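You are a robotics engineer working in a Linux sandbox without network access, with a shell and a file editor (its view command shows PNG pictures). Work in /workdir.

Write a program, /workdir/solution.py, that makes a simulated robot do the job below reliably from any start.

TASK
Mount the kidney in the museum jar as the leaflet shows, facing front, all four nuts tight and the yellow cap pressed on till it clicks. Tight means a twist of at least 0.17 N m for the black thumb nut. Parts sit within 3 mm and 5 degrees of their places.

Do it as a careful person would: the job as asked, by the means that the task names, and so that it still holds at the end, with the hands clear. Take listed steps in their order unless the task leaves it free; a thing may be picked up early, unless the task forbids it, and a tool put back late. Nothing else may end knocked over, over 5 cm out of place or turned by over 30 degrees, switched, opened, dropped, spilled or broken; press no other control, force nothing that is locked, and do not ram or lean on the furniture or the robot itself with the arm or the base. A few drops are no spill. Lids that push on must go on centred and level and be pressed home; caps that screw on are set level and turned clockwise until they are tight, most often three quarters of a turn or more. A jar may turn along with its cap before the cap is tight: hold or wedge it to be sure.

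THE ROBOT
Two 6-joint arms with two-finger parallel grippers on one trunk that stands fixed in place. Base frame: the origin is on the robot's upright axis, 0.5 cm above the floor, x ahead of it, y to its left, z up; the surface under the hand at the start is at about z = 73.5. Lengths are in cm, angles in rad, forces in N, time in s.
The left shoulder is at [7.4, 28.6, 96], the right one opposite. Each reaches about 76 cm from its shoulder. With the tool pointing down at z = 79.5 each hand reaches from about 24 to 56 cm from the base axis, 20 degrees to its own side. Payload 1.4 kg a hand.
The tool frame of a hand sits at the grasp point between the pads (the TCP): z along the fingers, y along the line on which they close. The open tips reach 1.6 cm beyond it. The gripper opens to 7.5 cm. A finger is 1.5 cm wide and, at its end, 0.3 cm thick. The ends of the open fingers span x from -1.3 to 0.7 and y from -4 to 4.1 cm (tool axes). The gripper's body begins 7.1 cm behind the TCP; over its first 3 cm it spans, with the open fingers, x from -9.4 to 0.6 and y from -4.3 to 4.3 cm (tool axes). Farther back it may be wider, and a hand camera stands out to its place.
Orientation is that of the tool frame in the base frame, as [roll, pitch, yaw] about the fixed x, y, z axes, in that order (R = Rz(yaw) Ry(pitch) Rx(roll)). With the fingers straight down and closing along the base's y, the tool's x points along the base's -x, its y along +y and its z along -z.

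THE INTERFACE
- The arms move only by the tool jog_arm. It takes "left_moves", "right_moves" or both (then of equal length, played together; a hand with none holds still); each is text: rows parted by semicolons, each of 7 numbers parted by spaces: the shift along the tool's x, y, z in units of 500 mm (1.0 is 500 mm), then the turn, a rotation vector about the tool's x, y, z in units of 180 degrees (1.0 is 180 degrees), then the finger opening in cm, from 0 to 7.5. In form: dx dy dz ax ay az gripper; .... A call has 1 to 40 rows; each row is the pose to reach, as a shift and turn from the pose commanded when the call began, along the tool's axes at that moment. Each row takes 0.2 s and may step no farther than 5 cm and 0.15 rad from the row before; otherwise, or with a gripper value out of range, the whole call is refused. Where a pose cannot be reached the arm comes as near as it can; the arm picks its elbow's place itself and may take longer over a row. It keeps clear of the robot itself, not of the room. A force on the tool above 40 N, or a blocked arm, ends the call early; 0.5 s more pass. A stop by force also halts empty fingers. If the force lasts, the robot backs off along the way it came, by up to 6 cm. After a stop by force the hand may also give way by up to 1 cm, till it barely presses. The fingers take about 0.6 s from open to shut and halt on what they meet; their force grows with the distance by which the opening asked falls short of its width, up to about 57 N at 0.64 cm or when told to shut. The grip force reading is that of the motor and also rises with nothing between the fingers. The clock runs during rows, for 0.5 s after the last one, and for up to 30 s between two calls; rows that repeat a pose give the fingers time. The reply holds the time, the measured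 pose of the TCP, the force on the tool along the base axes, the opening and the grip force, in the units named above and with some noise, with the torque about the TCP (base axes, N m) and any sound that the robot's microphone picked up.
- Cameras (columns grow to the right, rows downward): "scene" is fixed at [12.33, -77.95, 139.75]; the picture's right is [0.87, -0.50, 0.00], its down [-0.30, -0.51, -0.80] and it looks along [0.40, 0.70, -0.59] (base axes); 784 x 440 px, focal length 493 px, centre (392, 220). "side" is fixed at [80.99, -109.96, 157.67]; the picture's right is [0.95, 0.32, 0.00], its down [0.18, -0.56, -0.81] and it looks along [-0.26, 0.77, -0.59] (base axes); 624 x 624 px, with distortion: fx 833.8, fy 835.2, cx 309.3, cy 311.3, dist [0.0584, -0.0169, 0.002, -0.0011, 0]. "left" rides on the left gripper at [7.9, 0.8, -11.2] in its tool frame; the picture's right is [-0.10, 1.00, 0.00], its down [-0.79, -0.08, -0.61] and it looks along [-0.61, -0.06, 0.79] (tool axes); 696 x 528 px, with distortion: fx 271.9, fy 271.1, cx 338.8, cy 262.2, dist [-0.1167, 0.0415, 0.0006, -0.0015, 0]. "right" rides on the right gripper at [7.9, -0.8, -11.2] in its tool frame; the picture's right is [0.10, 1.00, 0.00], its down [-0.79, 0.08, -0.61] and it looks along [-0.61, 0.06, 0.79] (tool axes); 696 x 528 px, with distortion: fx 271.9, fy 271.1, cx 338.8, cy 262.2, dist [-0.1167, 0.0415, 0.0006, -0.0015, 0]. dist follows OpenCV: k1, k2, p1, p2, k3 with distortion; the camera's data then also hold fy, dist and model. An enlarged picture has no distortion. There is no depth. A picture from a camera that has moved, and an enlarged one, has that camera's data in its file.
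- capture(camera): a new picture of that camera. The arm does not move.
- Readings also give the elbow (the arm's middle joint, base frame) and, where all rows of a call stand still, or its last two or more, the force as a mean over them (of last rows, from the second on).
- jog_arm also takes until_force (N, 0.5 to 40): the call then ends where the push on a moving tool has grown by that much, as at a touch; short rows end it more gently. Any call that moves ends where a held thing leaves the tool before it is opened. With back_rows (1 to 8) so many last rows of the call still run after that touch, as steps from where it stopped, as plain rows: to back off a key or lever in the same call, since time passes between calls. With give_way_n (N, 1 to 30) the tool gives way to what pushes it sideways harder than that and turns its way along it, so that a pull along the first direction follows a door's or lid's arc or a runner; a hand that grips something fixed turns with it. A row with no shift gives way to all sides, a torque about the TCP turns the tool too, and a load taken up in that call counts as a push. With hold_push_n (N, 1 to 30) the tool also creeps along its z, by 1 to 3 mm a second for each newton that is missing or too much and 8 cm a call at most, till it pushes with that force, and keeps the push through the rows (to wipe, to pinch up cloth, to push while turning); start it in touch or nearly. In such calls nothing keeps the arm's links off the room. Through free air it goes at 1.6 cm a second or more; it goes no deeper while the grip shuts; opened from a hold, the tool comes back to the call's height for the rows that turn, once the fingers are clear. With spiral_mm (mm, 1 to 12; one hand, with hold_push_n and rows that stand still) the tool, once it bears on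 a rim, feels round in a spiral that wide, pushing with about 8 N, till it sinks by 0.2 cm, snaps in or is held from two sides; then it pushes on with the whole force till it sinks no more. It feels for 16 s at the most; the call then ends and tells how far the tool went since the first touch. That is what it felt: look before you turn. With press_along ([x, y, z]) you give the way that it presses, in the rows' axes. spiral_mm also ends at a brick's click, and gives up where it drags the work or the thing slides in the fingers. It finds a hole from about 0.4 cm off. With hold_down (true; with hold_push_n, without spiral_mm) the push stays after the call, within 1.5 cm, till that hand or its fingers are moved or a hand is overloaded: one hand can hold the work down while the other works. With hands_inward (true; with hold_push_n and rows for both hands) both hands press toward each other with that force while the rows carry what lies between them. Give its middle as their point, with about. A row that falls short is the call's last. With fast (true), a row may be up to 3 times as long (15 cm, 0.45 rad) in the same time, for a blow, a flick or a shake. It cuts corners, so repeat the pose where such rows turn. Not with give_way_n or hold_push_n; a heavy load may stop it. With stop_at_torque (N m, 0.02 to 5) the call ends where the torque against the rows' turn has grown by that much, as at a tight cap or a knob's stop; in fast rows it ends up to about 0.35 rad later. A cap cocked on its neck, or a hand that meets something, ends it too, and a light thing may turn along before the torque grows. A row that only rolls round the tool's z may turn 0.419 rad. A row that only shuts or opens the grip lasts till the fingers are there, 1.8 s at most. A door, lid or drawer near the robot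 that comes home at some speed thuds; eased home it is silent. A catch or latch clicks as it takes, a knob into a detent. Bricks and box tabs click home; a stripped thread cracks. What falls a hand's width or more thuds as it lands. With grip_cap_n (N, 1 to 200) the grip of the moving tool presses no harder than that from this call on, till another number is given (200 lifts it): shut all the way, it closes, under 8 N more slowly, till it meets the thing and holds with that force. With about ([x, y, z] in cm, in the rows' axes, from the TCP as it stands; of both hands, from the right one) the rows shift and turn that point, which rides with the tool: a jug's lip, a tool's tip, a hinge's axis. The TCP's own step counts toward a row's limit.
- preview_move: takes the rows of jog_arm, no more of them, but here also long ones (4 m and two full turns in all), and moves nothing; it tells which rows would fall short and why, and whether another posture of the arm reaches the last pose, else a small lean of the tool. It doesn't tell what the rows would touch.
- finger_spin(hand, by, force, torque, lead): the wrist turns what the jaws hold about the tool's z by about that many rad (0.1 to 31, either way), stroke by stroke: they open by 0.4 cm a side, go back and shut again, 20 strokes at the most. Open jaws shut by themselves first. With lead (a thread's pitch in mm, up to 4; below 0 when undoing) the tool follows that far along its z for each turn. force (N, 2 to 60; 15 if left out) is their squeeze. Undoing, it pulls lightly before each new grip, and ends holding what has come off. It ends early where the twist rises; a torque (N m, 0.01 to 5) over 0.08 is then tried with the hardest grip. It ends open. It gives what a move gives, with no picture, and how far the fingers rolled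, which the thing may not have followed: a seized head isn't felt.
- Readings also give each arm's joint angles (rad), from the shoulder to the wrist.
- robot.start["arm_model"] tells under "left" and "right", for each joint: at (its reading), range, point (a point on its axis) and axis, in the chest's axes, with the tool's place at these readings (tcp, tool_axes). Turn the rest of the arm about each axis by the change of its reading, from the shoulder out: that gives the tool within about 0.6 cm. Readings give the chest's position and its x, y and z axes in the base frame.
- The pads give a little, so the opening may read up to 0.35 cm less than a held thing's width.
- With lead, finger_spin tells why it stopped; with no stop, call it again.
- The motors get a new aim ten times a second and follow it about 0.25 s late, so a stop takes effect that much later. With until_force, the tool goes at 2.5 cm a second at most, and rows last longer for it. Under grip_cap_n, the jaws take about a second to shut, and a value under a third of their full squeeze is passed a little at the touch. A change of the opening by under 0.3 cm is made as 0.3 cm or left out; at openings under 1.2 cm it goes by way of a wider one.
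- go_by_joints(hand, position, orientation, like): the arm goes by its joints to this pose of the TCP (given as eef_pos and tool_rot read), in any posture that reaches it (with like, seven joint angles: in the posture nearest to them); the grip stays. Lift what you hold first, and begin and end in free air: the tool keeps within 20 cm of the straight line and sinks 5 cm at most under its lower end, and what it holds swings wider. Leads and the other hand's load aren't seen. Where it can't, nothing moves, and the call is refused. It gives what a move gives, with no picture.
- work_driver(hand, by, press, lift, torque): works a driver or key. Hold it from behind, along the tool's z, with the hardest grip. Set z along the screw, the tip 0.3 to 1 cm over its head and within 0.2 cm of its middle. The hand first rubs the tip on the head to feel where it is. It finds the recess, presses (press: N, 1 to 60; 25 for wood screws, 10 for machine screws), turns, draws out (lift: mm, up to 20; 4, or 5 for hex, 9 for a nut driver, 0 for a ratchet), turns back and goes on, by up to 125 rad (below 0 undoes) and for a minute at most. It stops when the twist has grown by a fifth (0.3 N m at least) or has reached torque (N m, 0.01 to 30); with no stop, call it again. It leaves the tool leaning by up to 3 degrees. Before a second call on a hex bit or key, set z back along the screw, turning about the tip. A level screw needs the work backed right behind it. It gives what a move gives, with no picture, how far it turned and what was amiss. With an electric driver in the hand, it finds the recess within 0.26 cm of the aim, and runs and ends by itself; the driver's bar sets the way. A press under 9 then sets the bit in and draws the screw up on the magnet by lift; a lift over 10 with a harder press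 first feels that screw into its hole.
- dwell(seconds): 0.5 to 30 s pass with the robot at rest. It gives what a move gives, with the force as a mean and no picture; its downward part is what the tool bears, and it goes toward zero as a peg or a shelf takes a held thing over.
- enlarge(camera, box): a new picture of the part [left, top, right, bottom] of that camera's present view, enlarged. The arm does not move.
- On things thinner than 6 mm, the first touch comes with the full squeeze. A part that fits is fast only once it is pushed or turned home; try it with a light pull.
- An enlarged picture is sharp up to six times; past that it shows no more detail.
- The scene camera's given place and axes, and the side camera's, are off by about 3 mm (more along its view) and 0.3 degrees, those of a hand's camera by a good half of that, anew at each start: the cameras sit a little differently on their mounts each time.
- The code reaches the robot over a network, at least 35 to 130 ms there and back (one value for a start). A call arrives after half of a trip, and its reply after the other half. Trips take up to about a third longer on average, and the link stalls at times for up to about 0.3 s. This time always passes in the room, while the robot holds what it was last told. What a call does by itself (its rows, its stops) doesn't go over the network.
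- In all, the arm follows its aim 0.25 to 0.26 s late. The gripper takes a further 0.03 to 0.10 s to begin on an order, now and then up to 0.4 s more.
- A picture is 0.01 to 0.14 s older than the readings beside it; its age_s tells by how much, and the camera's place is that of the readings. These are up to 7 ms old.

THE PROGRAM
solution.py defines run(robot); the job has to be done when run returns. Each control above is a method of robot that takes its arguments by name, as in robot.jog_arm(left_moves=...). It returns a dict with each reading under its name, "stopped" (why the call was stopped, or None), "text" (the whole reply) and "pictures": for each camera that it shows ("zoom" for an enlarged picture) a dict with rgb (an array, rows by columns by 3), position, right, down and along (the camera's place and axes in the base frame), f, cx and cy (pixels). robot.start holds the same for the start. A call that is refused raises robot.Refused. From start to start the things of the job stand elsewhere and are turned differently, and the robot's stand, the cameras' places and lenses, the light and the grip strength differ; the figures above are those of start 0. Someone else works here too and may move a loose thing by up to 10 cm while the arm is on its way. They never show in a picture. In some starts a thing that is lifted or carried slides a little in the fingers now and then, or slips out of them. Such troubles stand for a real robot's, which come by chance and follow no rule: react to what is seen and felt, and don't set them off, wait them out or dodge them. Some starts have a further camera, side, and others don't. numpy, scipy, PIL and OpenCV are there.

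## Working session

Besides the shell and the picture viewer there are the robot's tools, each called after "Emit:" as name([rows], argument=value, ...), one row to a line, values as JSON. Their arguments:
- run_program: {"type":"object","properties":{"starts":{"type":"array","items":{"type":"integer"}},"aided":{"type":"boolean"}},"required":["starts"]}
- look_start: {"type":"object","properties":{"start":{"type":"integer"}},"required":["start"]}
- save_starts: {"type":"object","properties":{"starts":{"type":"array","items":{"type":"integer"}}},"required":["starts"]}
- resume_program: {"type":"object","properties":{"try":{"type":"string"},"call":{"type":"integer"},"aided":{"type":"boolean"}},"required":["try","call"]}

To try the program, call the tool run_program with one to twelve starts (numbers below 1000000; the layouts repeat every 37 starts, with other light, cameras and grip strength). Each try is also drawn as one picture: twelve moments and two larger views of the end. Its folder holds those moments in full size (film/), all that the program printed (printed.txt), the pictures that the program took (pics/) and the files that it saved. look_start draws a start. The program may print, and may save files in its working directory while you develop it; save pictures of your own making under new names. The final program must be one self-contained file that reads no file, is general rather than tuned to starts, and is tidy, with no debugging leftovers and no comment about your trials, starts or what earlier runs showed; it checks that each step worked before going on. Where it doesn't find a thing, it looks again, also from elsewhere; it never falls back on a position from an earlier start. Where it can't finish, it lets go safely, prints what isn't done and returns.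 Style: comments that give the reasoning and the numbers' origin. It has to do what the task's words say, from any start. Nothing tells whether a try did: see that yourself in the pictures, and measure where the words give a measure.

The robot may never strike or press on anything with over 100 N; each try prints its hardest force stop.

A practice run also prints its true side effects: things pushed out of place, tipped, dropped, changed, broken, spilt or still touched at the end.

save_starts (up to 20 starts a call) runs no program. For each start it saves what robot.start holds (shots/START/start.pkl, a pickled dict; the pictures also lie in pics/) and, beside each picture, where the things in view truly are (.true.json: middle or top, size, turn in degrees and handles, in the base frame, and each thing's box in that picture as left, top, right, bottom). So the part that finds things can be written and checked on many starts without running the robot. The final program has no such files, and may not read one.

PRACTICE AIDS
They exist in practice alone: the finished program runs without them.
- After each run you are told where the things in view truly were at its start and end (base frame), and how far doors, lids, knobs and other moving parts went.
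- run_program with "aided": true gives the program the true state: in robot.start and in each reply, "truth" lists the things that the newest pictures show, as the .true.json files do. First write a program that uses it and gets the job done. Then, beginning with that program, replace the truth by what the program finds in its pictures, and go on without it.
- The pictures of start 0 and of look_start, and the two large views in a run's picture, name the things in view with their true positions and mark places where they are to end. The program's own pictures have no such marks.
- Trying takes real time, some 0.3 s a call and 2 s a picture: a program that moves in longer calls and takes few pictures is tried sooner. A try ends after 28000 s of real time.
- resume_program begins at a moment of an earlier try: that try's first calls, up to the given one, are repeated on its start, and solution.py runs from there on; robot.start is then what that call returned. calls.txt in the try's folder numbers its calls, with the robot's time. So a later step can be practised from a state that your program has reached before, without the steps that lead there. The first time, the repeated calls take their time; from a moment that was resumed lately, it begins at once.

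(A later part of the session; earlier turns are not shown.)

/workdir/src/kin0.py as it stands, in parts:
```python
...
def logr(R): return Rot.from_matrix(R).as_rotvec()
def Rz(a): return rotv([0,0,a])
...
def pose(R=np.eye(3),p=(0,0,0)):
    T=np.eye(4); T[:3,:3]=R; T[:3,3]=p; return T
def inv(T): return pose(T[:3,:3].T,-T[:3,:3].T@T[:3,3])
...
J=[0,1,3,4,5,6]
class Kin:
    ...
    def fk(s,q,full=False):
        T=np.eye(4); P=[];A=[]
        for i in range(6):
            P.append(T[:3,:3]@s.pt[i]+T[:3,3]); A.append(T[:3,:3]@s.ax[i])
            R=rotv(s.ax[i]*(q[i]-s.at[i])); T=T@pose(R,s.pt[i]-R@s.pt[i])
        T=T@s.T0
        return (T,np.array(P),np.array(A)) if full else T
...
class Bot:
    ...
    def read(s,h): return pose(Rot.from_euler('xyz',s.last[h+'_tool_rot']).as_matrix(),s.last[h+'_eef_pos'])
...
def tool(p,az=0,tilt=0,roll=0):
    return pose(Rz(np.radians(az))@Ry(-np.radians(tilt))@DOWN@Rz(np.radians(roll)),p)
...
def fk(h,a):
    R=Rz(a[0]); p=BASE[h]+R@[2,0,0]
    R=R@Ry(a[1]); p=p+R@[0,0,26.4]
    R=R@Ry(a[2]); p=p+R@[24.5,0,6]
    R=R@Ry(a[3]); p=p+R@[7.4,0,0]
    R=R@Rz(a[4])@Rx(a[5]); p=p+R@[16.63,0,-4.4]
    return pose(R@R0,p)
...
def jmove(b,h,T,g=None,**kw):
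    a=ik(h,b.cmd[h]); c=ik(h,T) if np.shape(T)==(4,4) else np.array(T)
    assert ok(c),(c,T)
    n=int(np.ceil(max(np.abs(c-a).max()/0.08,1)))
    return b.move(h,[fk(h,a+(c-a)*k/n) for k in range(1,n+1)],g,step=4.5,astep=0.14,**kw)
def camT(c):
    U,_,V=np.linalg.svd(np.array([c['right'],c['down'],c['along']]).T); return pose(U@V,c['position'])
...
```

Emit:
run_program(starts=[0], aided=true)

```text
start 0: the program ran to its end; ended at 144 s after 151 calls; force stops 1, the hardest at 40 N; side effects: none; picture: runs/005_start0/film.png
truly, at the start (base frame, cm): blue backing plate middle [73.2, 9.0, 79.9], turned -118.0 degrees; kidney mount middle [67.0, 12.3, 79.9], turned -118.0 degrees; red fibre gasket middle [43.6, 21.0, 75.1], turned -111.0 degrees; clear jar lid middle [54.9, -39.5, 74.9], turned 77.0 degrees; black thumb nut middle [39.3, -16.7, 74.2], turned 158.0 degrees; black thumb nut middle [35.1, -21.5, 74.2], turned 26.0 degrees; black thumb nut middle [45.5, -19.0, 74.2], turned -27.0 degrees; black thumb nut middle [44.5, -24.4, 74.2], turned 146.0 degrees; yellow filler cap middle [35.7, -38.6, 74.3], turned -18.0 degrees; museum jar middle [50.3, -6.7, 81.8], turned -96.0 degrees; gasket rest middle [43.6, 21.0, 74.2], turned -111.0 degrees
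truly, at the end (base frame, cm): blue backing plate middle [73.2, 9.0, 79.9], turned -118.0 degrees; kidney mount middle [67.0, 12.3, 79.9], turned -118.0 degrees; red fibre gasket middle [43.6, 21.0, 75.1], turned -111.0 degrees; clear jar lid middle [54.9, -39.5, 74.9], turned 77.0 degrees; black thumb nut middle [39.3, -16.7, 74.2], turned 158.0 degrees; black thumb nut middle [35.1, -21.5, 74.2], turned 26.0 degrees; black thumb nut middle [45.5, -19.0, 74.2], turned -27.0 degrees; black thumb nut middle [44.5, -24.4, 74.2], turned 146.0 degrees; yellow filler cap middle [35.7, -38.6, 74.3], turned -18.0 degrees; museum jar middle [52.0, -6.0, 81.8], turned -101.0 degrees; gasket rest middle [43.6, 21.0, 74.2], turned -111.0 degrees; plate holder middle [70.1, 10.7, 75.2], turned -118.0 degrees
.05, -0.18, 0.0] q [0.602, 0.435, 0.0, 1.944, 0.171, 1.658, 0.14] w 0.0 0.0
push cmd [43.7  -5.69 83.93] err [-0.86 -0.09  0.07] [-0.64  1.03  0.25] F [-6.2, -1.8, 2.3] [0.07, -0.33, -0.03] q [0.599, 0.442, 0.0, 1.927, 0.197, 1.653, 0.134] w 0.0 0.1
push cmd [44.2  -5.69 83.93] err [-1.39 -0.13  0.09] [-0.92  1.97  0.57] F [-7.3, -1.8, 3.1] [0.07, -0.36, -0.09] q [0.597, 0.449, 0.0, 1.909, 0.225, 1.644, 0.131] w 0.0 0.1
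push cmd [44.7  -5.69 83.93] err [-1.92 -0.18  0.13] [-1.22  3.16  0.9 ] F [-8.4, -0.4, 4.9] [0.07, -0.51, -0.09] q [0.592, 0.457, 0.0, 1.887, 0.258, 1.632, 0.126] w 0.0 0.1
push cmd [45.2  -5.69 83.93] err [-2.46 -0.21  0.15] [-1.26  4.16  1.26] F [-10.2, -2.2, 6.2] [0.1, -0.56, -0.07] q [0.588, 0.463, 0.0, 1.869, 0.283, 1.62, 0.12] w 0.0 0.0
push cmd [45.7  -5.69 83.93] err [-3.   -0.24  0.18] [-1.55  5.23  1.49] F [-12.6, -3.5, 9.0] [0.18, -0.71, -0.07] q [0.585, 0.473, 0.0, 1.847, 0.316, 1.611, 0.119] w 0.0 0.0
push cmd [46.2  -5.69 83.93] err [-3.55 -0.28  0.21] [-1.74  6.34  1.77] F [-14.6, -3.2, 8.5] [0.17, -0.76, -0.07] q [0.579, 0.482, 0.0, 1.826, 0.346, 1.6, 0.115] w 0.0 0.2
push cmd [46.7  -5.69 83.93] err [-4.07 -0.3   0.23] [-1.83  7.56  2.02] F [-16.1, -3.6, 10.0] [0.23, -0.91, -0.12] q [0.576, 0.49, 0.0, 1.805, 0.375, 1.588, 0.112] w 0.0 0.0
push cmd [47.2  -5.69 83.93] err [-4.61 -0.32  0.26] [-2.1   8.51  2.1 ] F [-17.0, -3.3, 10.3] [0.19, -0.91, -0.09] q [0.572, 0.499, 0.0, 1.784, 0.405, 1.58, 0.11] w 0.0 0.0
push cmd [47.7  -5.69 83.93] err [-5.16 -0.33  0.29] [-2.04  9.43  2.45] F [-17.9, -3.6, 13.1] [0.2, -0.98, -0.12] q [0.569, 0.508, 0.0, 1.766, 0.428, 1.567, 0.105] w 0.0 0.0
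push cmd [48.2  -5.69 83.93] err [-5.71 -0.36  0.34] [-2.28 10.78  2.68] F [-18.8, -4.6, 13.9] [0.24, -1.05, -0.13] q [0.565, 0.52, 0.0, 1.738, 0.464, 1.557, 0.103] w 0.0 0.1
push cmd [48.7  -5.69 83.93] err [-5.27  0.21  0.4 ] [-1.31  9.79  3.4 ] F [-16.3, -3.2, 9.3] [0.05, -0.68, 0.09] q [0.56, 0.541, 0.0, 1.709, 0.45, 1.543, 0.091] w 0.0 0.0
push cmd [49.2  -5.69 83.93] err [-4.65  0.92  0.57] [-0.    8.2   3.94] F [-14.3, -1.9, 10.6] [0.0, -0.61, 0.01] q [0.559, 0.559, 0.0, 1.682, 0.422, 1.532, 0.084] w 0.0 0.1
push cmd [49.7  -5.69 83.93] err [-5.17  0.9   0.59] [-0.18  9.19  4.  ] F [-17.6, -2.3, 11.7] [0.13, -0.89, -0.02] q [0.555, 0.571, 0.0, 1.658, 0.452, 1.525, 0.082] w 0.0 0.0
 cmd [38. -6. 84.] err [ 0.15 -0.12 -0.46] [-0.53  0.18 -0.04] F [3.2, 3.4, -1.6] [0.02, 0.03, 0.05] q [0.677, 0.314, 0.0, 2.145, 0.094, 1.714, 0.195] w 0.0 0.1
```

```bash
cd /workdir; d=$(ls -d runs/* | tail -1); echo $d; cut -c1-110 $d/printed.txt; ls -la $d; df -h . | tail -1
```

```text
runs/005_start0
skip left [25, 2, 100]
skip left [42, 17, 100]
skip left [42, 17, 100]
skip left [38, 9, 113]
skip left [28, 9, 92]
skip left [28, 9, 92]
skip right [25, -8, 100]
skip right [25, -8, 100]
skip right [42, -23, 100]
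skip right [42, -23, 100]
skip right [38, -15, 113]
skip right [28, -15, 92]
skip right [28, -15, 92]
skip right [36, -28, 98]
skip right [36, -28, 98]
 cmd [38. -6. 92.] err [ 0.16 -0.12 -0.21] [-0.23  0.32  0.13] F [0.8, -1.2, -0.6] [0.01, 0.07, 0.07] q [0.674
STOP stopped in row 5 (right hand): the force on the tool passed its limit at 40 N (the readings are from afte
 cmd [42.7  -5.69 83.93] err [0. 0. 0.] [0. 0. 0.] F [-1.5, 0.1, -0.8] [0.05, 0.05, -0.02] q [0.604, 0.429, 0.
push cmd [43.2  -5.69 83.93] err [-0.32 -0.03  0.04] [-0.21  0.22  0.11] F [-4.0, -1.4, 0.7] [0.05, -0.18, 0.0
push cmd [43.7  -5.69 83.93] err [-0.86 -0.09  0.07] [-0.64  1.03  0.25] F [-6.2, -1.8, 2.3] [0.07, -0.33, -0.
push cmd [44.2  -5.69 83.93] err [-1.39 -0.13  0.09] [-0.92  1.97  0.57] F [-7.3, -1.8, 3.1] [0.07, -0.36, -0.
push cmd [44.7  -5.69 83.93] err [-1.92 -0.18  0.13] [-1.22  3.16  0.9 ] F [-8.4, -0.4, 4.9] [0.07, -0.51, -0.
push cmd [45.2  -5.69 83.93] err [-2.46 -0.21  0.15] [-1.26  4.16  1.26] F [-10.2, -2.2, 6.2] [0.1, -0.56, -0.
push cmd [45.7  -5.69 83.93] err [-3.   -0.24  0.18] [-1.55  5.23  1.49] F [-12.6, -3.5, 9.0] [0.18, -0.71, -0
push cmd [46.2  -5.69 83.93] err [-3.55 -0.28  0.21] [-1.74  6.34  1.77] F [-14.6, -3.2, 8.5] [0.17, -0.76, -0
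push cmd [46.7  -5.69 83.93] err [-4.07 -0.3   0.23] [-1.83  7.56  2.02] F [-16.1, -3.6, 10.0] [0.23, -0.91, -
push cmd [47.2  -5.69 83.93] err [-4.61 -0.32  0.26] [-2.1   8.51  2.1 ] F [-17.0, -3.3, 10.3] [0.19, -0.91, -
push cmd [47.7  -5.69 83.93] err [-5.16 -0.33  0.29] [-2.04  9.43  2.45] F [-17.9, -3.6, 13.1] [0.2, -0.98, -0
push cmd [48.2  -5.69 83.93] err [-5.71 -0.36  0.34] [-2.28 10.78  2.68] F [-18.8, -4.6, 13.9] [0.24, -1.05, -
push cmd [48.7  -5.69 83.93] err [-5.27  0.21  0.4 ] [-1.31  9.79  3.4 ] F [-16.3, -3.2, 9.3] [0.05, -0.68, 0.
push cmd [49.2  -5.69 83.93] err [-4.65  0.92  0.57] [-0.    8.2   3.94] F [-14.3, -1.9, 10.6] [0.0, -0.61, 0.
push cmd [49.7  -5.69 83.93] err [-5.17  0.9   0.59] [-0.18  9.19  4.  ] F [-17.6, -2.3, 11.7] [0.13, -0.89, -
 cmd [38. -6. 84.] err [ 0.15 -0.12 -0.46] [-0.53  0.18 -0.04] F [3.2, 3.4, -1.6] [0.02, 0.03, 0.05] q [0.677,
total 31248
drwxr-xr-x 4 agent agent     4096 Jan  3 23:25 .
drwxr-xr-x 5 agent agent     4096 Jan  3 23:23 ..
-rw-r--r-- 1 agent agent     2800 Jan  1  1970 calls.txt
-rw-r--r-- 1 agent agent 30560374 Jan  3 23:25 data.pkl
drwxr-xr-x 2 agent agent     4096 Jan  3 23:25 film
-rw-r--r-- 1 agent agent  1397045 Jan  1  1970 film.png
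drwxr-xr-x 2 agent agent     4096 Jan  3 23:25 pics
-rw-r--r-- 1 agent agent     3440 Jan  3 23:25 printed.txt
-rw-r--r-- 1 agent agent     7101 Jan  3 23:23 solution.py
/dev/vda        252G  1.7G   80G   3% /
```

```bash
cd /workdir; python -c "import matplotlib; print(matplotlib.__version__)"; python -c "import numba"; python -c "import torch"; python -c "import mujoco"; which gcc; python - <<'E'
import sys; sys.path.insert(0,'src')
from kin0 import *
np.set_printoptions(precision=1,suppress=True,linewidth=250)
log,pics=pickle.load(open('runs/005_start0/data.pkl','rb'))
C=np.array([l[0] for l in log]);M=np.array([l[1] for l in log])
for k,j in enumerate([(0,1,4),(2,5),(3,)]):
    for i in j:
        print(i,'cmd',((C[k*28:k*28+28,i]-C[27,i])*1000)); print(i,'mea',((M[k*28:k*28+28,i]-C[27,i])*1000))
ims=[cv2.resize(p['rgb'][:,:,::-1],(464,350),interpolation=cv2.INTER_AREA) for p in pics if p['tag']=='jar']
print(len(ims),len(pics))
while len(ims)%4: ims.append(ims[0]*0)
cv2.imwrite('v/a.jpg',np.vstack([np.hstack(ims[i:i+4]) for i in range(0,len(ims),4)]))
E
```

```text
0 cmd [  2.   4.   6.   8.  10.  12.  14.  12.  10.   8.   6.   4.   2.   0.  -2.  -4.  -6.  -8. -10. -12. -14. -12. -10.  -8.  -6.  -4.  -2.   0.]
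0 mea [  1.9   2.1   7.5   5.7   6.4   9.2  14.7  12.8  11.5   9.9   4.1   2.1   0.7   1.   -0.6  -3.3  -6.3  -9.2  -6.7  -9.2 -12.1 -10.4 -11.5  -7.4  -6.9  -6.5  -2.5   0.8]
1 cmd [  2.   4.   6.   8.  10.  12.  14.  12.  10.   8.   6.   4.   2.   0.  -2.  -4.  -6.  -8. -10. -12. -14. -12. -10.  -8.  -6.  -4.  -2.   0.]
1 mea [ -0.6  -0.8   2.7   1.3   3.8   5.1   5.2   4.8   5.3   3.    5.1   4.6   4.5   5.    2.9   0.3  -6.4  -5.6  -3.5  -6.1 -10.6  -9.  -10.2  -8.8  -9.7  -9.7  -9.6  -5.3]
4 cmd [  4.   8.  12.  16.  20.  24.  28.  24.  20.  16.  12.   8.   4.   0.  -4.  -8. -12. -16. -20. -24. -28. -24. -20. -16. -12.  -8.  -4.   0.]
4 mea [  2.1   5.8   5.7  15.7  16.3  19.4  16.5  16.5  16.9  14.8  16.3  12.7  12.2   0.4   1.6  -1.1  -9.3  -9.  -21.3 -20.4 -27.8 -27.6 -23.2 -20.2 -19.4  -7.2  -8.2  -8.5]
2 cmd [  2.   4.   6.   8.  10.  12.  14.  12.  10.   8.   6.   4.   2.   0.  -2.  -4.  -6.  -8. -10. -12. -14. -12. -10.  -8.  -6.  -4.  -2.   0.]
2 mea [ 3.2  4.5  3.7 11.   8.5 11.8 13.2 12.4 13.7 11.7 12.2 12.7  5.2  3.7 -5.2 -6.  -6.  -6.  -5.4 -6.7 -9.2 -7.8 -8.8 -7.1 -7.6 -3.9 -1.2 -0.5]
5 cmd [  4.   8.  12.  16.  20.  24.  28.  24.  20.  16.  12.   8.   4.   0.  -4.  -8. -12. -16. -20. -24. -28. -24. -20. -16. -12.  -8.  -4.   0.]
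5 mea [  4.5   3.7  14.9  12.6  20.   19.5  26.1  25.7  21.7  20.7  14.   11.7  12.    2.2   2.1  -4.3  -4.3  -9.3 -14.6 -17.2 -17.8 -18.9 -18.1 -17.7 -13.  -12.8  -8.7  -7.5]
3 cmd [  4.   8.  12.  16.  20.  24.  28.  24.  20.  16.  12.   8.   4.   0.  -4.  -8. -12. -16. -20. -24. -28. -24. -20. -16. -12.  -8.  -4.   0.]
3 mea [ -0.2   9.3   8.9   5.8  10.2  26.5  24.8  26.4  23.   23.5  14.1  14.1   1.7   1.7  -8.   -6.4  -6.3 -18.9 -20.  -17.4 -31.3 -28.7 -30.8 -13.4 -13.  -13.4  -5.9  -5.2]
17 28Traceback (most recent call last):
  File "<string>", line 1, in <module>
    import matplotlib; print(matplotlib.__version__)
    ^^^^^^^^^^^^^^^^^
ModuleNotFoundError: No module named 'matplotlib'
Traceback (most recent call last):
  File "<string>", line 1, in <module>
    import numba
ModuleNotFoundError: No module named 'numba'
Traceback (most recent call last):
  File "<string>", line 1, in <module>
    import torch
ModuleNotFoundError: No module named 'torch'
which: no gcc in (/usr/local/sbin:/usr/local/bin:/usr/sbin:/usr/bin:/sbin:/bin)
```

View /workdir/v/a.jpg

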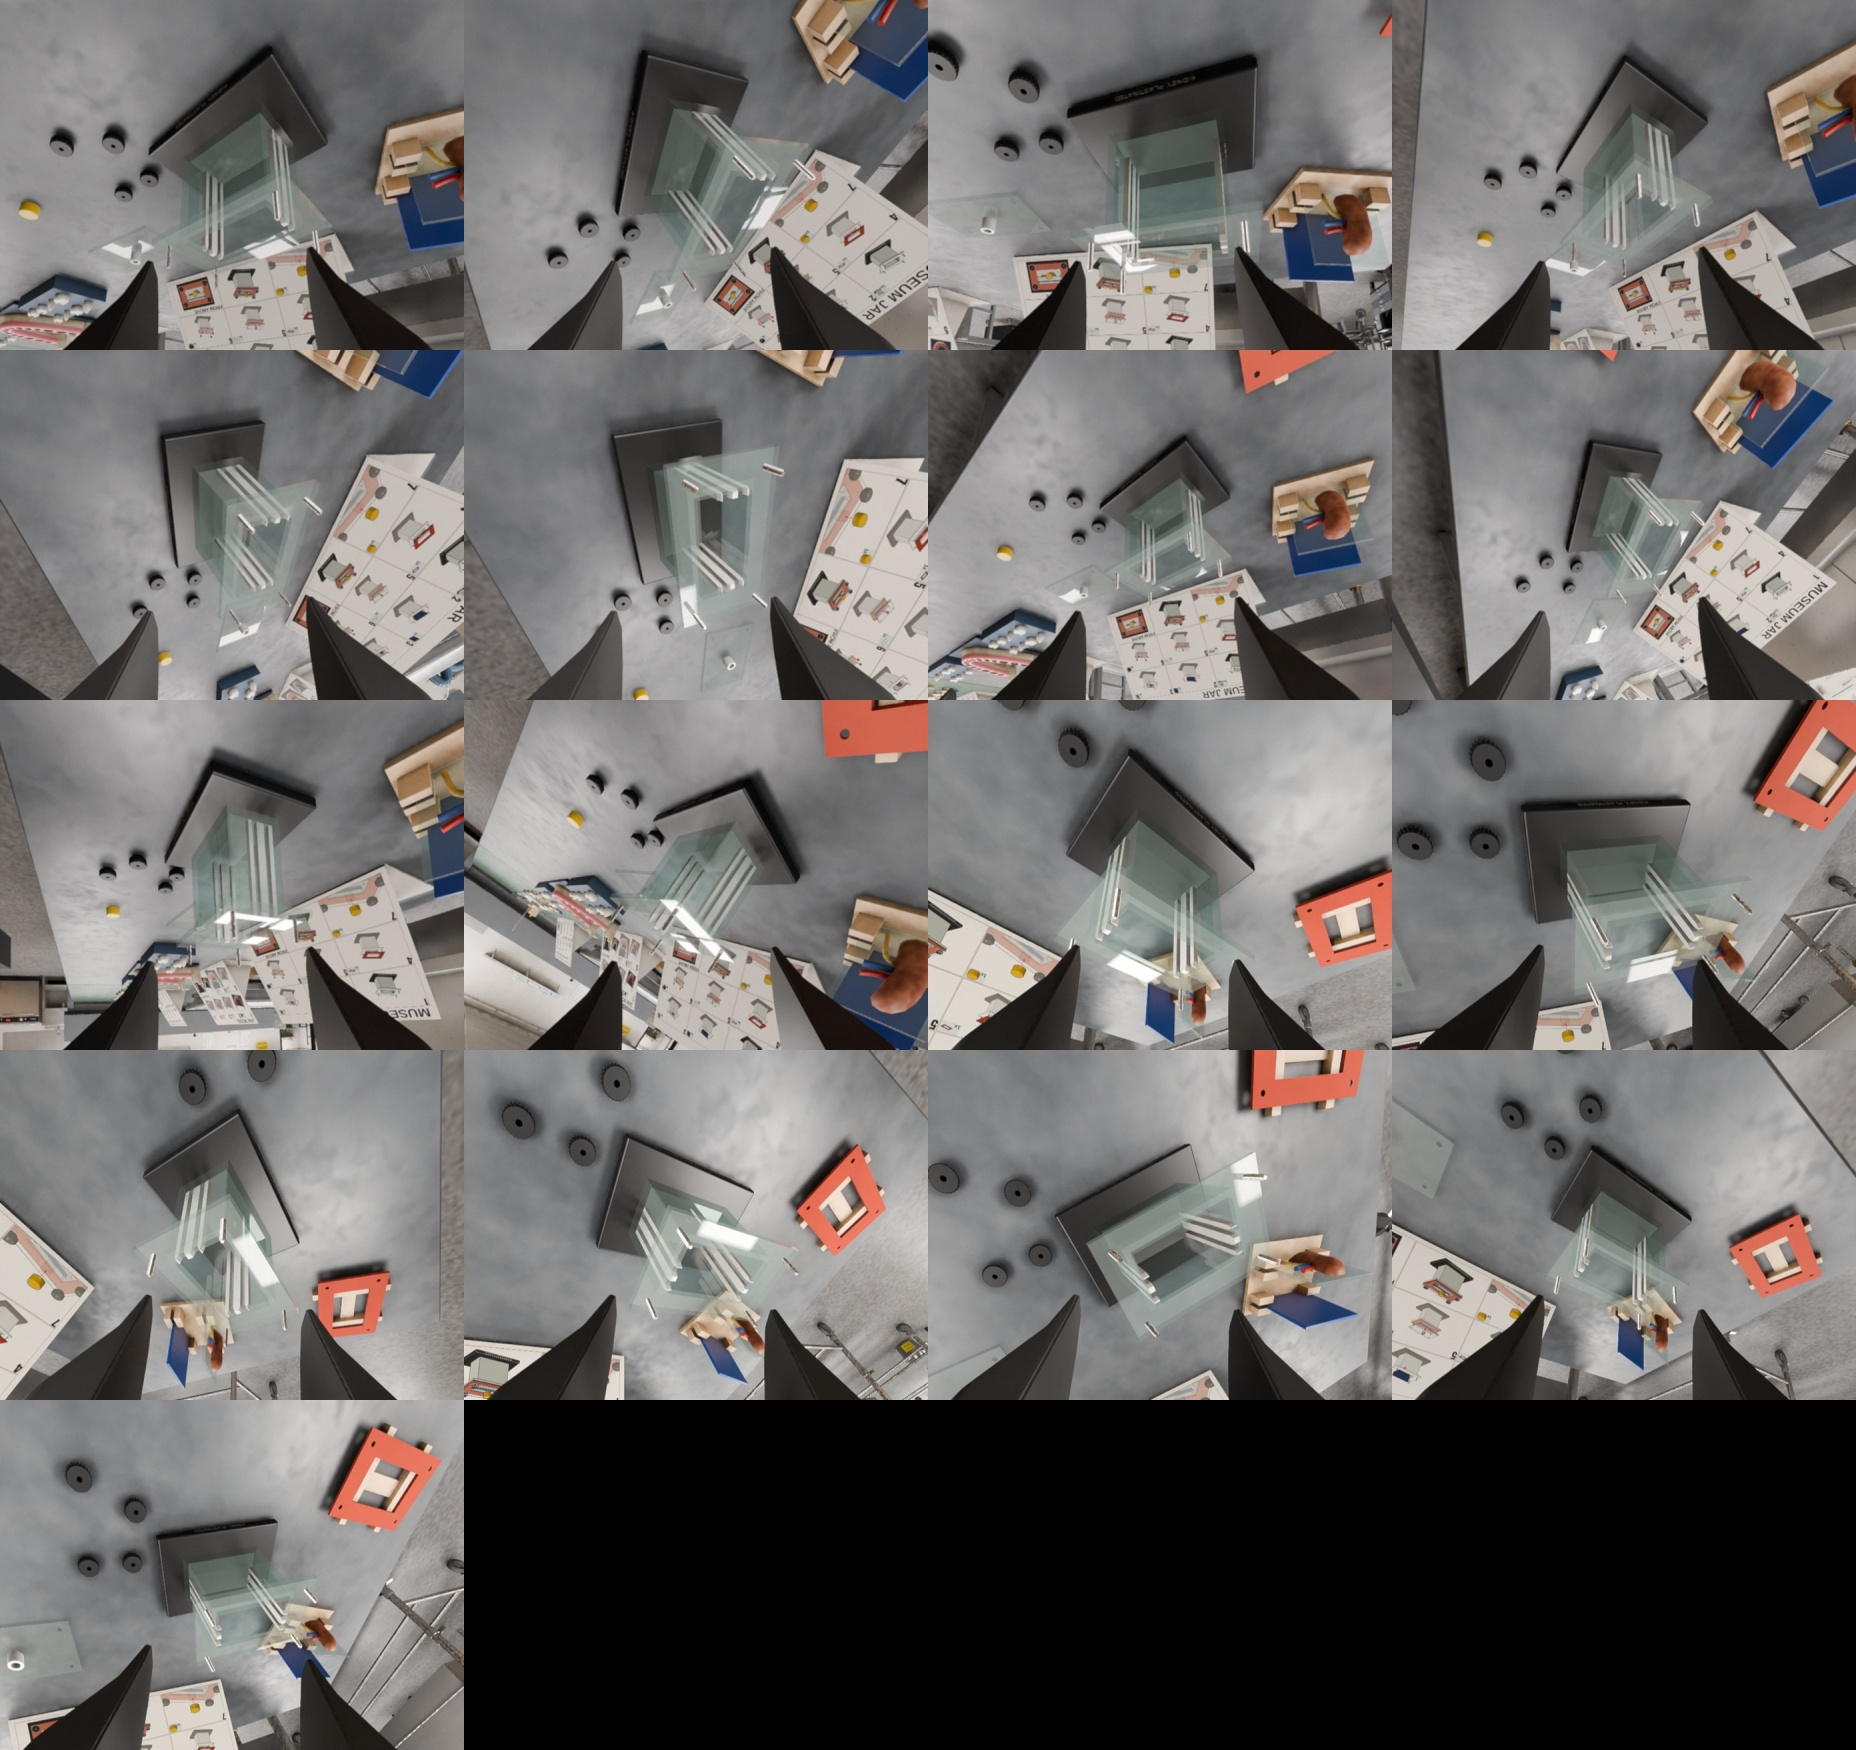

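```bash
cd /workdir; python - <<'E'
import sys; sys.path.insert(0,'src')
from kin0 import *
np.set_printoptions(precision=1,suppress=True,linewidth=250)
log,pics=pickle.load(open('runs/005_start0/data.pkl','rb'))
C=np.array([l[0] for l in log]);M=np.array([l[1] for l in log])
def jac(h,a):
    T=fk(h,a);J=[]
    for i in range(6):
        b=a.copy();b[i]+=1e-5;U=fk(h,b);J.append(np.r_[(U[:3,3]-T[:3,3])/100,logr(U[:3,:3]@T[:3,:3].T)]/1e-5)
    return np.array(J).T
for i in list(range(0,28,1))+list(range(56,84)):
    print((C[i]-C[27])*1000,(M[i]-C[27])*1000,(fk('right',M[i])-fk('right',C[i]))[:3,3]*10, jac('right',M[i]).T@log[i][2]*10)
E
```

```text
[2. 2. 0. 0. 4. 0.] [ 1.9 -0.6 -0.4  6.2  2.1  3.5] [-1.2 -0.4  0.8] [ 0.  -1.7 -0.7  1.2  0.2 -0.2]
[4. 4. 0. 0. 8. 0.] [ 2.1 -0.8 -0.6  3.7  5.8 -0.9] [-0.3 -1.1  1.7] [-0.7  1.2  2.7  1.9 -0.2 -0.1]
[ 6.  6.  0.  0. 12.  0.] [ 7.5  2.7 -1.4  2.   5.7  2.2] [ 0.1 -0.4  1.4] [ 1.2  8.6 20.4 12.3 -0.  -0.7]
[ 8.  8.  0.  0. 16.  0.] [ 5.7  1.3  0.9 -1.5 15.7 -3.2] [ 0.5 -1.   2.1] [-0.3 -0.5 -0.1  0.5 -0.5  0.6]
[10. 10.  0.  0. 20.  0.] [ 6.4  3.8  4.  -3.1 16.3 -2.6] [ 0.1 -2.   1.1] [ 0.6  4.3 15.2 10.7 -0.3 -0.1]
[12. 12.  0.  0. 24.  0.] [ 9.2  5.1  4.8 -4.1 19.4  0.1] [ 0.1 -1.8  1.2] [-1.1  0.9  9.8  8.5 -0.8 -0.5]
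[14. 14.  0.  0. 28.  0.] [14.7  5.2  4.6 -4.2 16.5  2.4] [ 0.2 -1.5  1.8] [-2.5 -1.9 -4.  -2.2 -1.5 -0.3]
[12. 12.  0.  0. 24.  0.] [12.8  4.8  5.1 -4.3 16.5  2.5] [-0.1 -0.9  1.2] [-0.6  0.4  3.5  2.6 -0.5 -0.2]
[10. 10.  0.  0. 20.  0.] [11.5  5.3  3.3 -1.  16.9  1.2] [-0.6 -0.   0.7] [-0.4  3.   5.9  3.2 -0.6 -0.1]
[ 8.  8.  0.  0. 16.  0.] [ 9.9  3.   4.8 -2.3 14.8  1.6] [-0.8  0.4  0.4] [-0.1 -1.5 -4.9 -3.1  0.5 -0.1]
[ 6.  6.  0.  0. 12.  0.] [ 4.1  5.1  3.2 -0.6 16.3 -2.9] [-0.8 -0.2 -0.6] [3.5 3.4 4.9 2.2 1.7 0.4]
[4. 4. 0. 0. 8. 0.] [ 2.1  4.6  4.9 -4.  12.7 -1. ] [-0.5 -0.  -1.4] [3.3 5.3 7.  3.  1.5 0.6]
[2. 2. 0. 0. 4. 0.] [ 0.7  4.5  4.3 -3.2 12.2  0.6] [-0.7  0.8 -1.9] [2.4 2.6 6.6 4.2 1.2 0.7]
[0. 0. 0. 0. 0. 0.] [ 1.   5.   3.7 -1.6  0.4  2.7] [-1.   0.4 -2.7] [ 1.6  9.2 21.5 12.7  0.8  0.3]
[-2. -2.  0.  0. -4.  0.] [-0.6  2.9  4.2 -1.9  1.6 -0.7] [-1.2  1.3 -2.8] [  0.4  -2.5 -13.8 -11.3   0.2   0.7]
[-4. -4.  0.  0. -8.  0.] [-3.3  0.3  2.   0.8 -1.1  1.5] [-1.1  1.3 -2.1] [ 3.   8.6 16.7  9.5  1.3  0.6]
[ -6.  -6.   0.   0. -12.   0.] [-6.3 -6.4  7.3 -7.1 -9.3  2.6] [-0.5  0.4 -1.7] [ 1.2  0.  -1.4 -1.1  0.9  0.3]
[ -8.  -8.   0.   0. -16.   0.] [-9.2 -5.6  5.6 -4.2 -9.   1.7] [-0.8  0.7 -2.3] [ 1.7  1.1 -1.5 -2.4  1.3  0.9]
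[-10. -10.   0.   0. -20.   0.] [ -6.7  -3.5  -2.5   3.4 -21.3   5. ] [-0.5  1.2 -1.7] [3.5 2.  5.3 3.3 1.8 0.2]
[-12. -12.   0.   0. -24.   0.] [ -9.2  -6.1   0.6   0.9 -20.4   2.6] [-0.8  1.6 -2.3] [-0.8  2.1  0.3 -0.9 -0.2  0.2]
[-14. -14.   0.   0. -28.   0.] [-12.1 -10.6   2.6  -3.9 -27.8   1.9] [-0.   0.8 -1.8] [-0.3 -4.8 -8.5 -4.3 -0.1 -0.5]
[-12. -12.   0.   0. -24.   0.] [-10.4  -9.    0.4   2.8 -27.6   3.4] [-0.9  0.  -1.3] [-0.8  0.1 -0.9 -0.9 -0.7 -0.3]
[-10. -10.   0.   0. -20.   0.] [-11.5 -10.2   1.7   0.8 -23.2   2.4] [-0.6 -1.  -0.5] [ 2.1  1.1 -0.5 -0.9  0.8  0.4]
[ -8.  -8.   0.   0. -16.   0.] [ -7.4  -8.8   3.3  -0.2 -20.2  -0.4] [-0.8 -0.6 -0.7] [-2.   5.6 15.   9.1 -1.  -0.9]
[ -6.  -6.   0.   0. -12.   0.] [ -6.9  -9.7   4.4  -0.3 -19.4   0.1] [-0.9 -1.7  0. ] [ 0.8 -4.7 -6.3 -2.1  0.6 -0.4]
[-4. -4.  0.  0. -8.  0.] [-6.5 -9.7  3.8  0.7 -7.2 -3.3] [-0.9 -1.1  0.8] [-1.   0.1 -0.3 -0.2 -0.3  0.1]
[-2. -2.  0.  0. -4.  0.] [-2.5 -9.6  4.2  0.2 -8.2 -0.5] [-0.9 -1.   1.4] [-0.1 -0.3  1.3  1.5 -0.1 -0. ]
[0. 0. 0. 0. 0. 0.] [ 0.8 -5.3  3.6 -0.5 -8.5  2.6] [-0.6 -1.1  0.8] [-1.5  2.4  8.1  5.8 -0.9 -0.5]
[ 0.  0.  0.  4. -0.  0.] [-0.9 -1.   3.3 -0.2  1.  -7.5] [ 0.2 -0.5 -0.4] [-0.7 -1.1 -6.7 -5.2 -0.5  0.1]
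[ 0.  0.  0.  8. -0.  0.] [-3.7 -0.8  1.8  9.3  4.5 -3.6] [-0.7 -0.8 -0.3] [ 0.7  4.6 13.8  8.9  0.1  0.5]
[ 0.  0.  0. 12. -0.  0.] [-1.5 -2.2  2.4  8.9  1.8 -1.6] [ 0.2 -0.3  0.2] [  0.7  -4.9 -11.6  -7.2   0.   -0.4]
[ 0.  0.  0. 16. -0.  0.] [-2.3 -4.  10.3  5.8  1.9 -2.4] [-0.4 -0.7 -1.2] [ 1.6  0.2 -4.6 -4.3  0.8  0.3]
[ 0.  0.  0. 20. -0.  0.] [-2.6 -1.8  7.9 10.2  2.9 -2.7] [ 0.2 -0.5 -1.2] [-1.7 -3.2 -5.9 -3.2 -0.5 -0.5]
[ 0.  0.  0. 24. -0.  0.] [-2.6 -0.8  2.4 26.5  0.8 -1. ] [-1.2 -1.  -0.5] [ 2.9  4.6 10.7  6.2  1.3  0.2]
[ 0.  0.  0. 28. -0.  0.] [-1.5 -3.7  5.  24.8  1.1 -1.8] [-0.5 -0.5 -0.1] [  0.2  -3.7 -12.2  -8.8   0.3   0.3]
[ 0.  0.  0. 24. -0.  0.] [-2.6 -1.5  3.3 26.4  1.4 -2.9] [-1.4 -1.  -0.5] [-1.5  0.4  2.9  2.1 -0.6 -0.3]
[ 0.  0.  0. 20. -0.  0.] [ 0.1 -1.6  1.7 23.  -0.8 -2.1] [-1.1 -0.3 -0. ] [-0.9  0.5  0.8  0.5 -0.3 -0.2]
[ 0.  0.  0. 16. -0.  0.] [ 0.9 -1.2  0.7 23.5 -1.1 -1.4] [-2.  -0.2 -0.1] [-3.   0.9  1.5  0.4 -1.6 -0.9]
[ 0.  0.  0. 12. -0.  0.] [-1.1 -2.4  2.4 14.1 -0.  -3.2] [-1.  -0.7  0.1] [-1.2 -1.1 -3.5 -2.5 -0.8 -0.2]
[ 0.  0.  0.  8. -0.  0.] [ 2.1 -0.7  0.6 14.1 -0.5 -2. ] [-1.7  0.4 -0.2] [-0.5  2.3 11.4  8.6 -0.2 -0.2]
[ 0.  0.  0.  4. -0.  0.] [-1.6 -2.9  4.3  1.7  0.8 -1.6] [-0.5 -0.6 -0.1] [ 2.8 -0.4 -2.7 -1.9  1.2  0.3]
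[ 0.  0.  0.  0. -0.  0.] [-2.4 -3.1  4.5  1.7  1.1 -2.4] [-1.5 -1.  -0.3] [ 2.5  3.7 10.2  6.4  1.1  0.6]
[ 0.  0.  0. -4. -0.  0.] [-1.  -3.2  4.3 -8.   1.7 -2.8] [-0.2 -0.2  0. ] [  0.6  -3.5 -13.5  -9.5  -0.2  -0.6]
[ 0.  0.  0. -8. -0.  0.] [-2.1 -1.1  2.5 -6.4  1.3 -1.9] [-1.  -0.8 -0.4] [-0.6 -0.3  1.3  1.7 -0.6 -0.4]
[  0.   0.   0. -12.  -0.   0.] [-0.9  0.3 -2.9 -6.3  0.3 -0.8] [-0.5 -0.4  0.5] [ 0.5  1.8 11.5  8.9 -0.   0. ]
[  0.   0.   0. -16.  -0.   0.] [ -1.1  -0.8   2.7 -18.9   0.2  -2.8] [-0.  -0.5 -0.4] [-0.2 -2.8 -0.2  1.6 -0.1 -0.1]
[  0.   0.   0. -20.  -0.   0.] [ -1.1  -0.5   3.6 -20.    0.2  -2.8] [-1.  -0.7 -0.9] [ 0.9 -0.7  2.8  2.8  0.6  0.3]
[  0.   0.   0. -24.  -0.   0.] [ -1.4   1.9  -1.5 -17.4  -0.5  -1.1] [-1.1 -0.8 -0.5] [-1.2  2.9  8.4  5.6 -0.5 -0. ]
[  0.   0.   0. -28.  -0.   0.] [ -3.7   1.6   3.9 -31.3   2.7  -3.2] [-0.3 -1.1 -1.5] [ 2.1  6.1 16.  10.1  0.7  0.6]
[  0.   0.   0. -24.  -0.   0.] [ -0.6   1.3   3.5 -28.7   0.2  -2.2] [ 0.1 -0.3 -1.2] [-1.5  2.6  2.8  0.7 -0.5 -0.3]
[  0.   0.   0. -20.  -0.   0.] [  0.5  -0.8   5.6 -30.8  -0.5  -0.1] [ 0.9  0.2 -0.9] [ 3.3  1.3 -7.2 -7.1  1.4  0.2]
[  0.   0.   0. -16.  -0.   0.] [ -0.7   1.    0.4 -13.4  -0.5  -1.5] [-0.7 -0.5 -0.6] [-0.2  2.6  3.2  1.   0.2  0.1]
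[  0.   0.   0. -12.  -0.   0.] [ -0.4   1.   -0.  -13.   -0.6  -1.2] [ 0.2 -0.3 -0.3] [0.9 4.6 8.3 4.7 0.2 0.1]
[ 0.  0.  0. -8. -0.  0.] [  0.1   1.2   2.3 -13.4  -0.9  -0.8] [ 0.6 -0.1 -0.8] [-2.3 -2.2 -3.5 -2.  -1.3 -0.6]
[ 0.  0.  0. -4. -0.  0.] [-2.6  0.7  2.5 -5.9  4.6 -2.5] [-0.3 -0.3 -0.9] [ -0.6  -3.9 -12.   -8.1  -0.4  -0.2]
[ 0.  0.  0.  0. -0.  0.] [-2.1  0.7  2.7 -5.2  2.4 -2. ] [ 0.5 -0.4 -0.8] [-3.7 -0.6 -4.1 -3.3 -1.5 -0.7]
```

```bash
cd /workdir; cat > src/dev.py <<'E'
import sys,json,glob; sys.path.insert(0,'/workdir/src')
from kin0 import *
np.set_printoptions(precision=2,suppress=True,linewidth=220)
def load(f):
    p=json.load(open(f+'.json')); p={k:(np.array(v) if isinstance(v,list) else v) for k,v in p.items()}; p['rgb']=cv2.imread(f+'.png')[:,:,::-1].copy(); return p
def ray(p,uv,T=None):
    T=camT(p) if T is None else T
    d=T[:3,:3]@[(uv[0]-p['cx'])/p['f'],(uv[1]-p['cy'])/p['f'],1]; return T[:3,3],d/np.linalg.norm(d)
def tri(rays):
    A=sum(np.eye(3)-np.outer(d,d) for o,d in rays); b=sum((np.eye(3)-np.outer(d,d))@o for o,d in rays); return np.linalg.solve(A,b)
def flat(x,y,z,yaw): return pose(Rz(np.radians(yaw)),[x,y,z])
E
python - <<'E'
import sys; sys.path.insert(0,'src')
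from dev import *
L=lambda n:load('runs/003_start0/pics/%03d_zoom'%n)
def go(a,b,O,pairs):
    for n,(u,v) in pairs.items():
        X=tri([ray(a,u),ray(b,v)]); print(n,(inv(O)@np.r_[X,1])[:3])
go(L(6),L(12),flat(50.3,-6.7,73.5,-96),dict(t1=((268,44),(302,74)),t2=((390,17),(461,110)),t3=((357,163),(175,219)),t4=((490,130),(344,263)),b1=((270,84),(302,123)),b3=((358,206),(176,274)),b4=((489,171),(343,318)),c1=((336,415),(108,513)),c2=((537,356),(372,590)),r1=((407,172),(273,272)),r2=((430,167),(301,281)),r3=((452,161),(331,288)),r4=((340,86),(359,163)),r5=((361,82),(387,171)),r6=((383,77),(416,177)),f=((522,186),(362,345)),rb=((430,334),(294,497))))
go(L(7),L(13),flat(70.1,10.7,73.5,-118),dict(bt=((1282-784,165),(971-624,247)),bt2=((1260-784,62),(1160-624,133)),kt=((1141-784,167),(816-624,171)),kt2=((1127-784,66),(1004-624,63)),c=((1327-784,399),(951-624,582)),c2=((1069-784,408),(673-624,432)),k1=((1110-784,348),(737-624,388)),k2=((1138-784,347),(765-624,401)),k3=((1152-784,346),(779-624,411)),k4=((1180-784,345),(808-624,425)),k5=((1240-784,344),(877-624,464)),k6=((1268-784,343),(909-624,478)),k7=((1283-784,342),(922-624,487)),k8=((1311-784,342),(956-624,502)),k9=((1305-784,313),(1005-624,467))))
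def onz(p,uv,z,O):
    o,d=ray(p,uv); return (inv(O)@np.r_[o+d*(z-o[2])/d[2],1])[:3]
print('lid')
for uv in [(955,511),(1191,456),(1407,762),(1138,850),(1000,527),(1177,486),(1352,750),(1155,805)]: print(onz(L(9),(uv[0]-784,uv[1]-440),74.1,flat(54.9,-39.5,73.5,77)))
print('gasket')
for uv in [(365,33),(517,94),(333,215),(179,149),(370,48),(481,94),(328,195),(216,144),(367,66),(447,98),(254,138)]: print(onz(L(12),uv,75.3,flat(43.6,21,73.5,-111)))
E
```

```text
t1 [-7.76 -4.1  16.45]
t2 [-7.79  3.76 16.46]
t3 [ 6.08 -4.02 16.57]
t4 [ 6.09  3.82 16.55]
b1 [-7.88 -4.11 13.68]
b3 [ 6.04 -4.02 13.72]
b4 [ 6.06  3.84 13.77]
c1 [ 8.16 -6.59  1.15]
c2 [8.03 6.35 1.  ]
r1 [ 4.09 -0.29 13.69]
r2 [ 4.18  1.08 13.68]
r3 [ 4.12  2.46 13.67]
r4 [-5.85 -0.37 13.67]
r5 [-5.89  1.01 13.58]
r6 [-5.87  2.44 13.62]
f [ 7.36  5.21 13.4 ]
rb [4.35 0.97 1.77]
bt [ 4.11  3.2  11.67]
bt2 [-6.28  3.17 11.63]
kt [ 4.14 -3.12 11.71]
kt2 [-6.23 -3.23 11.6 ]
c [6.2  5.61 0.53]
c2 [ 6.12 -6.45  0.3 ]
k1 [ 5.34 -4.49  2.93]
k2 [ 5.43 -3.2   3.04]
k3 [ 5.47 -2.54  3.05]
k4 [ 5.53 -1.26  3.13]
k5 [5.33 1.56 2.95]
k6 [5.29 2.85 2.99]
k7 [5.49 3.54 3.11]
k8 [5.37 4.84 3.07]
k9 [2.73 4.82 3.1 ]
lid
[8.85 5.37 0.6 ]
[ 8.85 -5.26  0.6 ]
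[-7.32 -5.65  0.6 ]
[-7.82  5.3   0.6 ]
[7.51 3.96 0.6 ]
[ 7.47 -3.92  0.6 ]
[-6.28 -4.01  0.6 ]
[-6.32  3.9   0.6 ]
gasket
[-7.94 -4.82  1.8 ]
[-7.87  5.82  1.8 ]
[8.27 5.48 1.8 ]
[ 8.41 -4.91  1.8 ]
[-6.75 -3.56  1.8 ]
[-6.6   4.28  1.8 ]
[6.92 4.09 1.8 ]
[ 6.75 -3.7   1.8 ]
[-5.04 -2.46  1.8 ]
[-5.06  3.08  1.8 ]
[ 4.97 -2.51  1.8 ]
```

```bash
cd /workdir; cat > src/e3.py <<'E'
def run(robot):
    b=Bot(robot); TC={h:inv(b.read(h))@camT(robot.start['pictures'][h]) for h in('left','right')}
    pics=[]
    def shot(cam,box=None,tag=''):
        r=robot.enlarge(camera=cam,box=box) if box else robot.capture(camera=cam)
        p=r['pictures']['zoom' if box else cam]; p['cam']=cam; p['tag']=tag; p['read']={h:b.read(h) for h in TC}; p['cmd']=dict(b.cmd); p['w']=dict(b.g); pics.append(p)
        if box: print(box,p['f'],p['cx'],p['cy'],p['rgb'].shape, [k for k in r if k!='truth'][:6])
    def zoom(h,X,rad,tag=''):
        c=(inv(b.read(h)@TC[h])@np.r_[X,1])[:3]; u=338.8+271.9*c[0]/c[2]; v=262.2+271.1*c[1]/c[2]; r=271.9*rad/c[2]
        shot(h,[int(x) for x in (max(0,u-r*1.3),max(0,v-r),min(696,u+r*1.3),min(528,v+r))],tag)
    jmove(b,'left',tool([30,42,105],25,35)); jmove(b,'right',tool([30,-42,105],-25,35))
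    h='right'
    for T in (tool([50,-12,97],25,30,-60),tool([50,-9,95],25,30,-70),tool([52,-10,94],25,30,0)):
        jmove(b,h,T,hold=1); zoom(h,[50.3,-6.7,86],9,'top'); zoom(h,[52,-1.7,86.5],4,'top'); zoom(h,[51,-11.7,86.5],4,'top')
    shot(h,[0,0,696,528],'full')
    jmove(b,h,tool([42,-22,92],15,20)); zoom(h,[41,-20,74],9,'nuts')
    jmove(b,h,tool([42,-22,82],15,25)); zoom(h,[41,-20,74],7,'nuts')
    jmove(b,h,tool([50,-39,88],-10,25)); zoom(h,[54.9,-39.5,74],11,'lid')
    jmove(b,h,tool([55,-39.5,80],-10,25)); shot(h,[0,0,696,528],'lid')
    jmove(b,h,tool([35.7,-38.6,80],-10,15)); zoom(h,[35.7,-38.6,74],4,'cap')
    jmove(b,h,tool([30,-42,105],-25,35))
    h='left'
    jmove(b,h,tool([43,21,90],-10,15)); zoom(h,[43.6,21,75],11,'gasket')
    jmove(b,h,tool([43,21,90],-10,15,70)); zoom(h,[43.6,21,75],11,'gasket')
    jmove(b,h,tool([58,17,92],-20,35)); zoom(h,[68,12,79],10,'holder')
    jmove(b,h,tool([56,18,85],-25,55)); zoom(h,[68,12,79],9,'holder')
    jmove(b,h,tool([64,20,92],-20,45,60)); zoom(h,[68,12,79],10,'holder')
    jmove(b,h,tool([35,12,105],-20,45))
    # fingers, seen by the other hand
    jmove(b,'right',tool([33,-12,98],70,60))
    for g,r in((7.5,0),(7.5,45),(7.5,90),(3,20),(0,-30),(0,-90)):
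        jmove(b,h,tool([35,8,95],-20,25,r),g=g,hold=2); zoom('right',(b.read(h)@[-2,0,-5,1])[:3],13,'hand'); zoom('right',b.read(h)[:3,3],5.5,'tips')
        if r in(0,20,-30): shot(h,[0,0,696,528],'own'); shot(h,[220,170,440,336],'owntips')
    pickle.dump(pics,open('data.pkl','wb'))
E
cat src/kin0.py src/e3.py > solution.py
```

```text
(no output)
```

Emit:
run_program(starts=[0], aided=true)

```text
start 0: the program ran to its end; ended at 74 s after 62 calls; force stops 0; side effects: none; picture: runs/006_start0/film.png
truly, at the start (base frame, cm): blue backing plate middle [73.2, 9.0, 79.9], turned -118.0 degrees; kidney mount middle [67.0, 12.3, 79.9], turned -118.0 degrees; red fibre gasket middle [43.6, 21.0, 75.1], turned -111.0 degrees; clear jar lid middle [54.9, -39.5, 74.9], turned 77.0 degrees; black thumb nut middle [39.3, -16.7, 74.2], turned 158.0 degrees; black thumb nut middle [35.1, -21.5, 74.2], turned 26.0 degrees; black thumb nut middle [45.5, -19.0, 74.2], turned -27.0 degrees; black thumb nut middle [44.5, -24.4, 74.2], turned 146.0 degrees; yellow filler cap middle [35.7, -38.6, 74.3], turned -18.0 degrees; museum jar middle [50.3, -6.7, 81.8], turned -96.0 degrees; gasket rest middle [43.6, 21.0, 74.2], turned -111.0 degrees
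truly, at the end (base frame, cm): blue backing plate middle [73.2, 9.0, 79.9], turned -118.0 degrees; kidney mount middle [67.0, 12.3, 79.9], turned -118.0 degrees; red fibre gasket middle [43.6, 21.0, 75.1], turned -111.0 degrees; clear jar lid middle [54.9, -39.5, 74.9], turned 77.0 degrees; black thumb nut middle [39.3, -16.7, 74.2], turned 158.0 degrees; black thumb nut middle [35.1, -21.5, 74.2], turned 26.0 degrees; black thumb nut middle [45.5, -19.0, 74.2], turned -27.0 degrees; black thumb nut middle [44.5, -24.4, 74.2], turned 146.0 degrees; yellow filler cap middle [35.7, -38.6, 74.3], turned -18.0 degrees; museum jar middle [50.3, -6.7, 81.8], turned -96.0 degrees; gasket rest middle [43.6, 21.0, 74.2], turned -111.0 degrees; plate holder middle [70.1, 10.7, 75.2], turned -118.0 degrees
524, 696, 3) ['stopped', 'text', '2.41 times; it has an f, cx and cy of its own', 'pictures']
[236, 153, 508, 362] 640.0 261.0 274.1 (524, 696, 3) ['stopped', 'text', '2.35 times; it has an f, cx and cy of its own', 'pictures']
[315, 168, 433, 258] 1529.0 142.5 547.0 (524, 696, 3) ['stopped', 'text', '5.62 times; it has an f, cx and cy of its own', 'pictures']
[0, 0, 696, 528] 247.7 341.8 260.4 (524, 696, 3) ['stopped', 'text', '0.91 times; it has an f, cx and cy of its own', 'pictures']
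[220, 170, 440, 336] 828.8 375.8 291.6 (524, 696, 3) ['stopped', 'text', '3.05 times; it has an f, cx and cy of its own', 'pictures']
[236, 147, 520, 366] 607.2 249.9 276.1 (524, 696, 3) ['stopped', 'text', '2.23 times; it has an f, cx and cy of its own', 'pictures']
[315, 168, 433, 258] 1529.0 142.5 547.0 (524, 696, 3) ['stopped', 'text', '5.62 times; it has an f, cx and cy of its own', 'pictures']
[246, 140, 535, 363] 592.3 221.8 287.8 (524, 696, 3) ['stopped', 'text', '2.18 times; it has an f, cx and cy of its own', 'pictures']
[315, 166, 433, 256] 1527.5 142.7 558.5 (524, 696, 3) ['stopped', 'text', '5.62 times; it has an f, cx and cy of its own', 'pictures']
[235, 149, 513, 363] 623.5 257.7 277.7 (524, 696, 3) ['stopped', 'text', '2.29 times; it has an f, cx and cy of its own', 'pictures']
[315, 167, 433, 257] 1529.0 142.5 553.1 (524, 696, 3) ['stopped', 'text', '5.62 times; it has an f, cx and cy of its own', 'pictures']
[0, 0, 696, 528] 247.7 341.8 260.4 (524, 696, 3) ['stopped', 'text', '0.91 times; it has an f, cx and cy of its own', 'pictures']
[220, 170, 440, 336] 828.8 375.8 291.6 (524, 696, 3) ['stopped', 'text', '3.05 times; it has an f, cx and cy of its own', 'pictures']
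[240, 151, 505, 355] 656.9 257.6 286.3 (524, 696, 3) ['stopped', 'text', '2.42 times; it has an f, cx and cy of its own', 'pictures']
[315, 165, 433, 256] 1510.2 145.1 558.1 (524, 696, 3) ['stopped', 'text', '5.55 times; it has an f, cx and cy of its own', 'pictures']
[0, 0, 696, 528] 247.7 341.8 260.4 (524, 696, 3) ['stopped', 'text', '0.91 times; it has an f, cx and cy of its own', 'pictures']
[220, 170, 440, 336] 828.8 375.8 291.6 (524, 696, 3) ['stopped', 'text', '3.05 times; it has an f, cx and cy of its own', 'pictures']
[255, 148, 513, 347] 671.0 224.7 301.6 (524, 696, 3) ['stopped', 'text', '2.47 times; it has an f, cx and cy of its own', 'pictures']
[316, 165, 434, 255] 1526.1 136.9 564.0 (524, 696, 3) ['stopped', 'text', '5.61 times; it has an f, cx and cy of its own', 'pictures']
```

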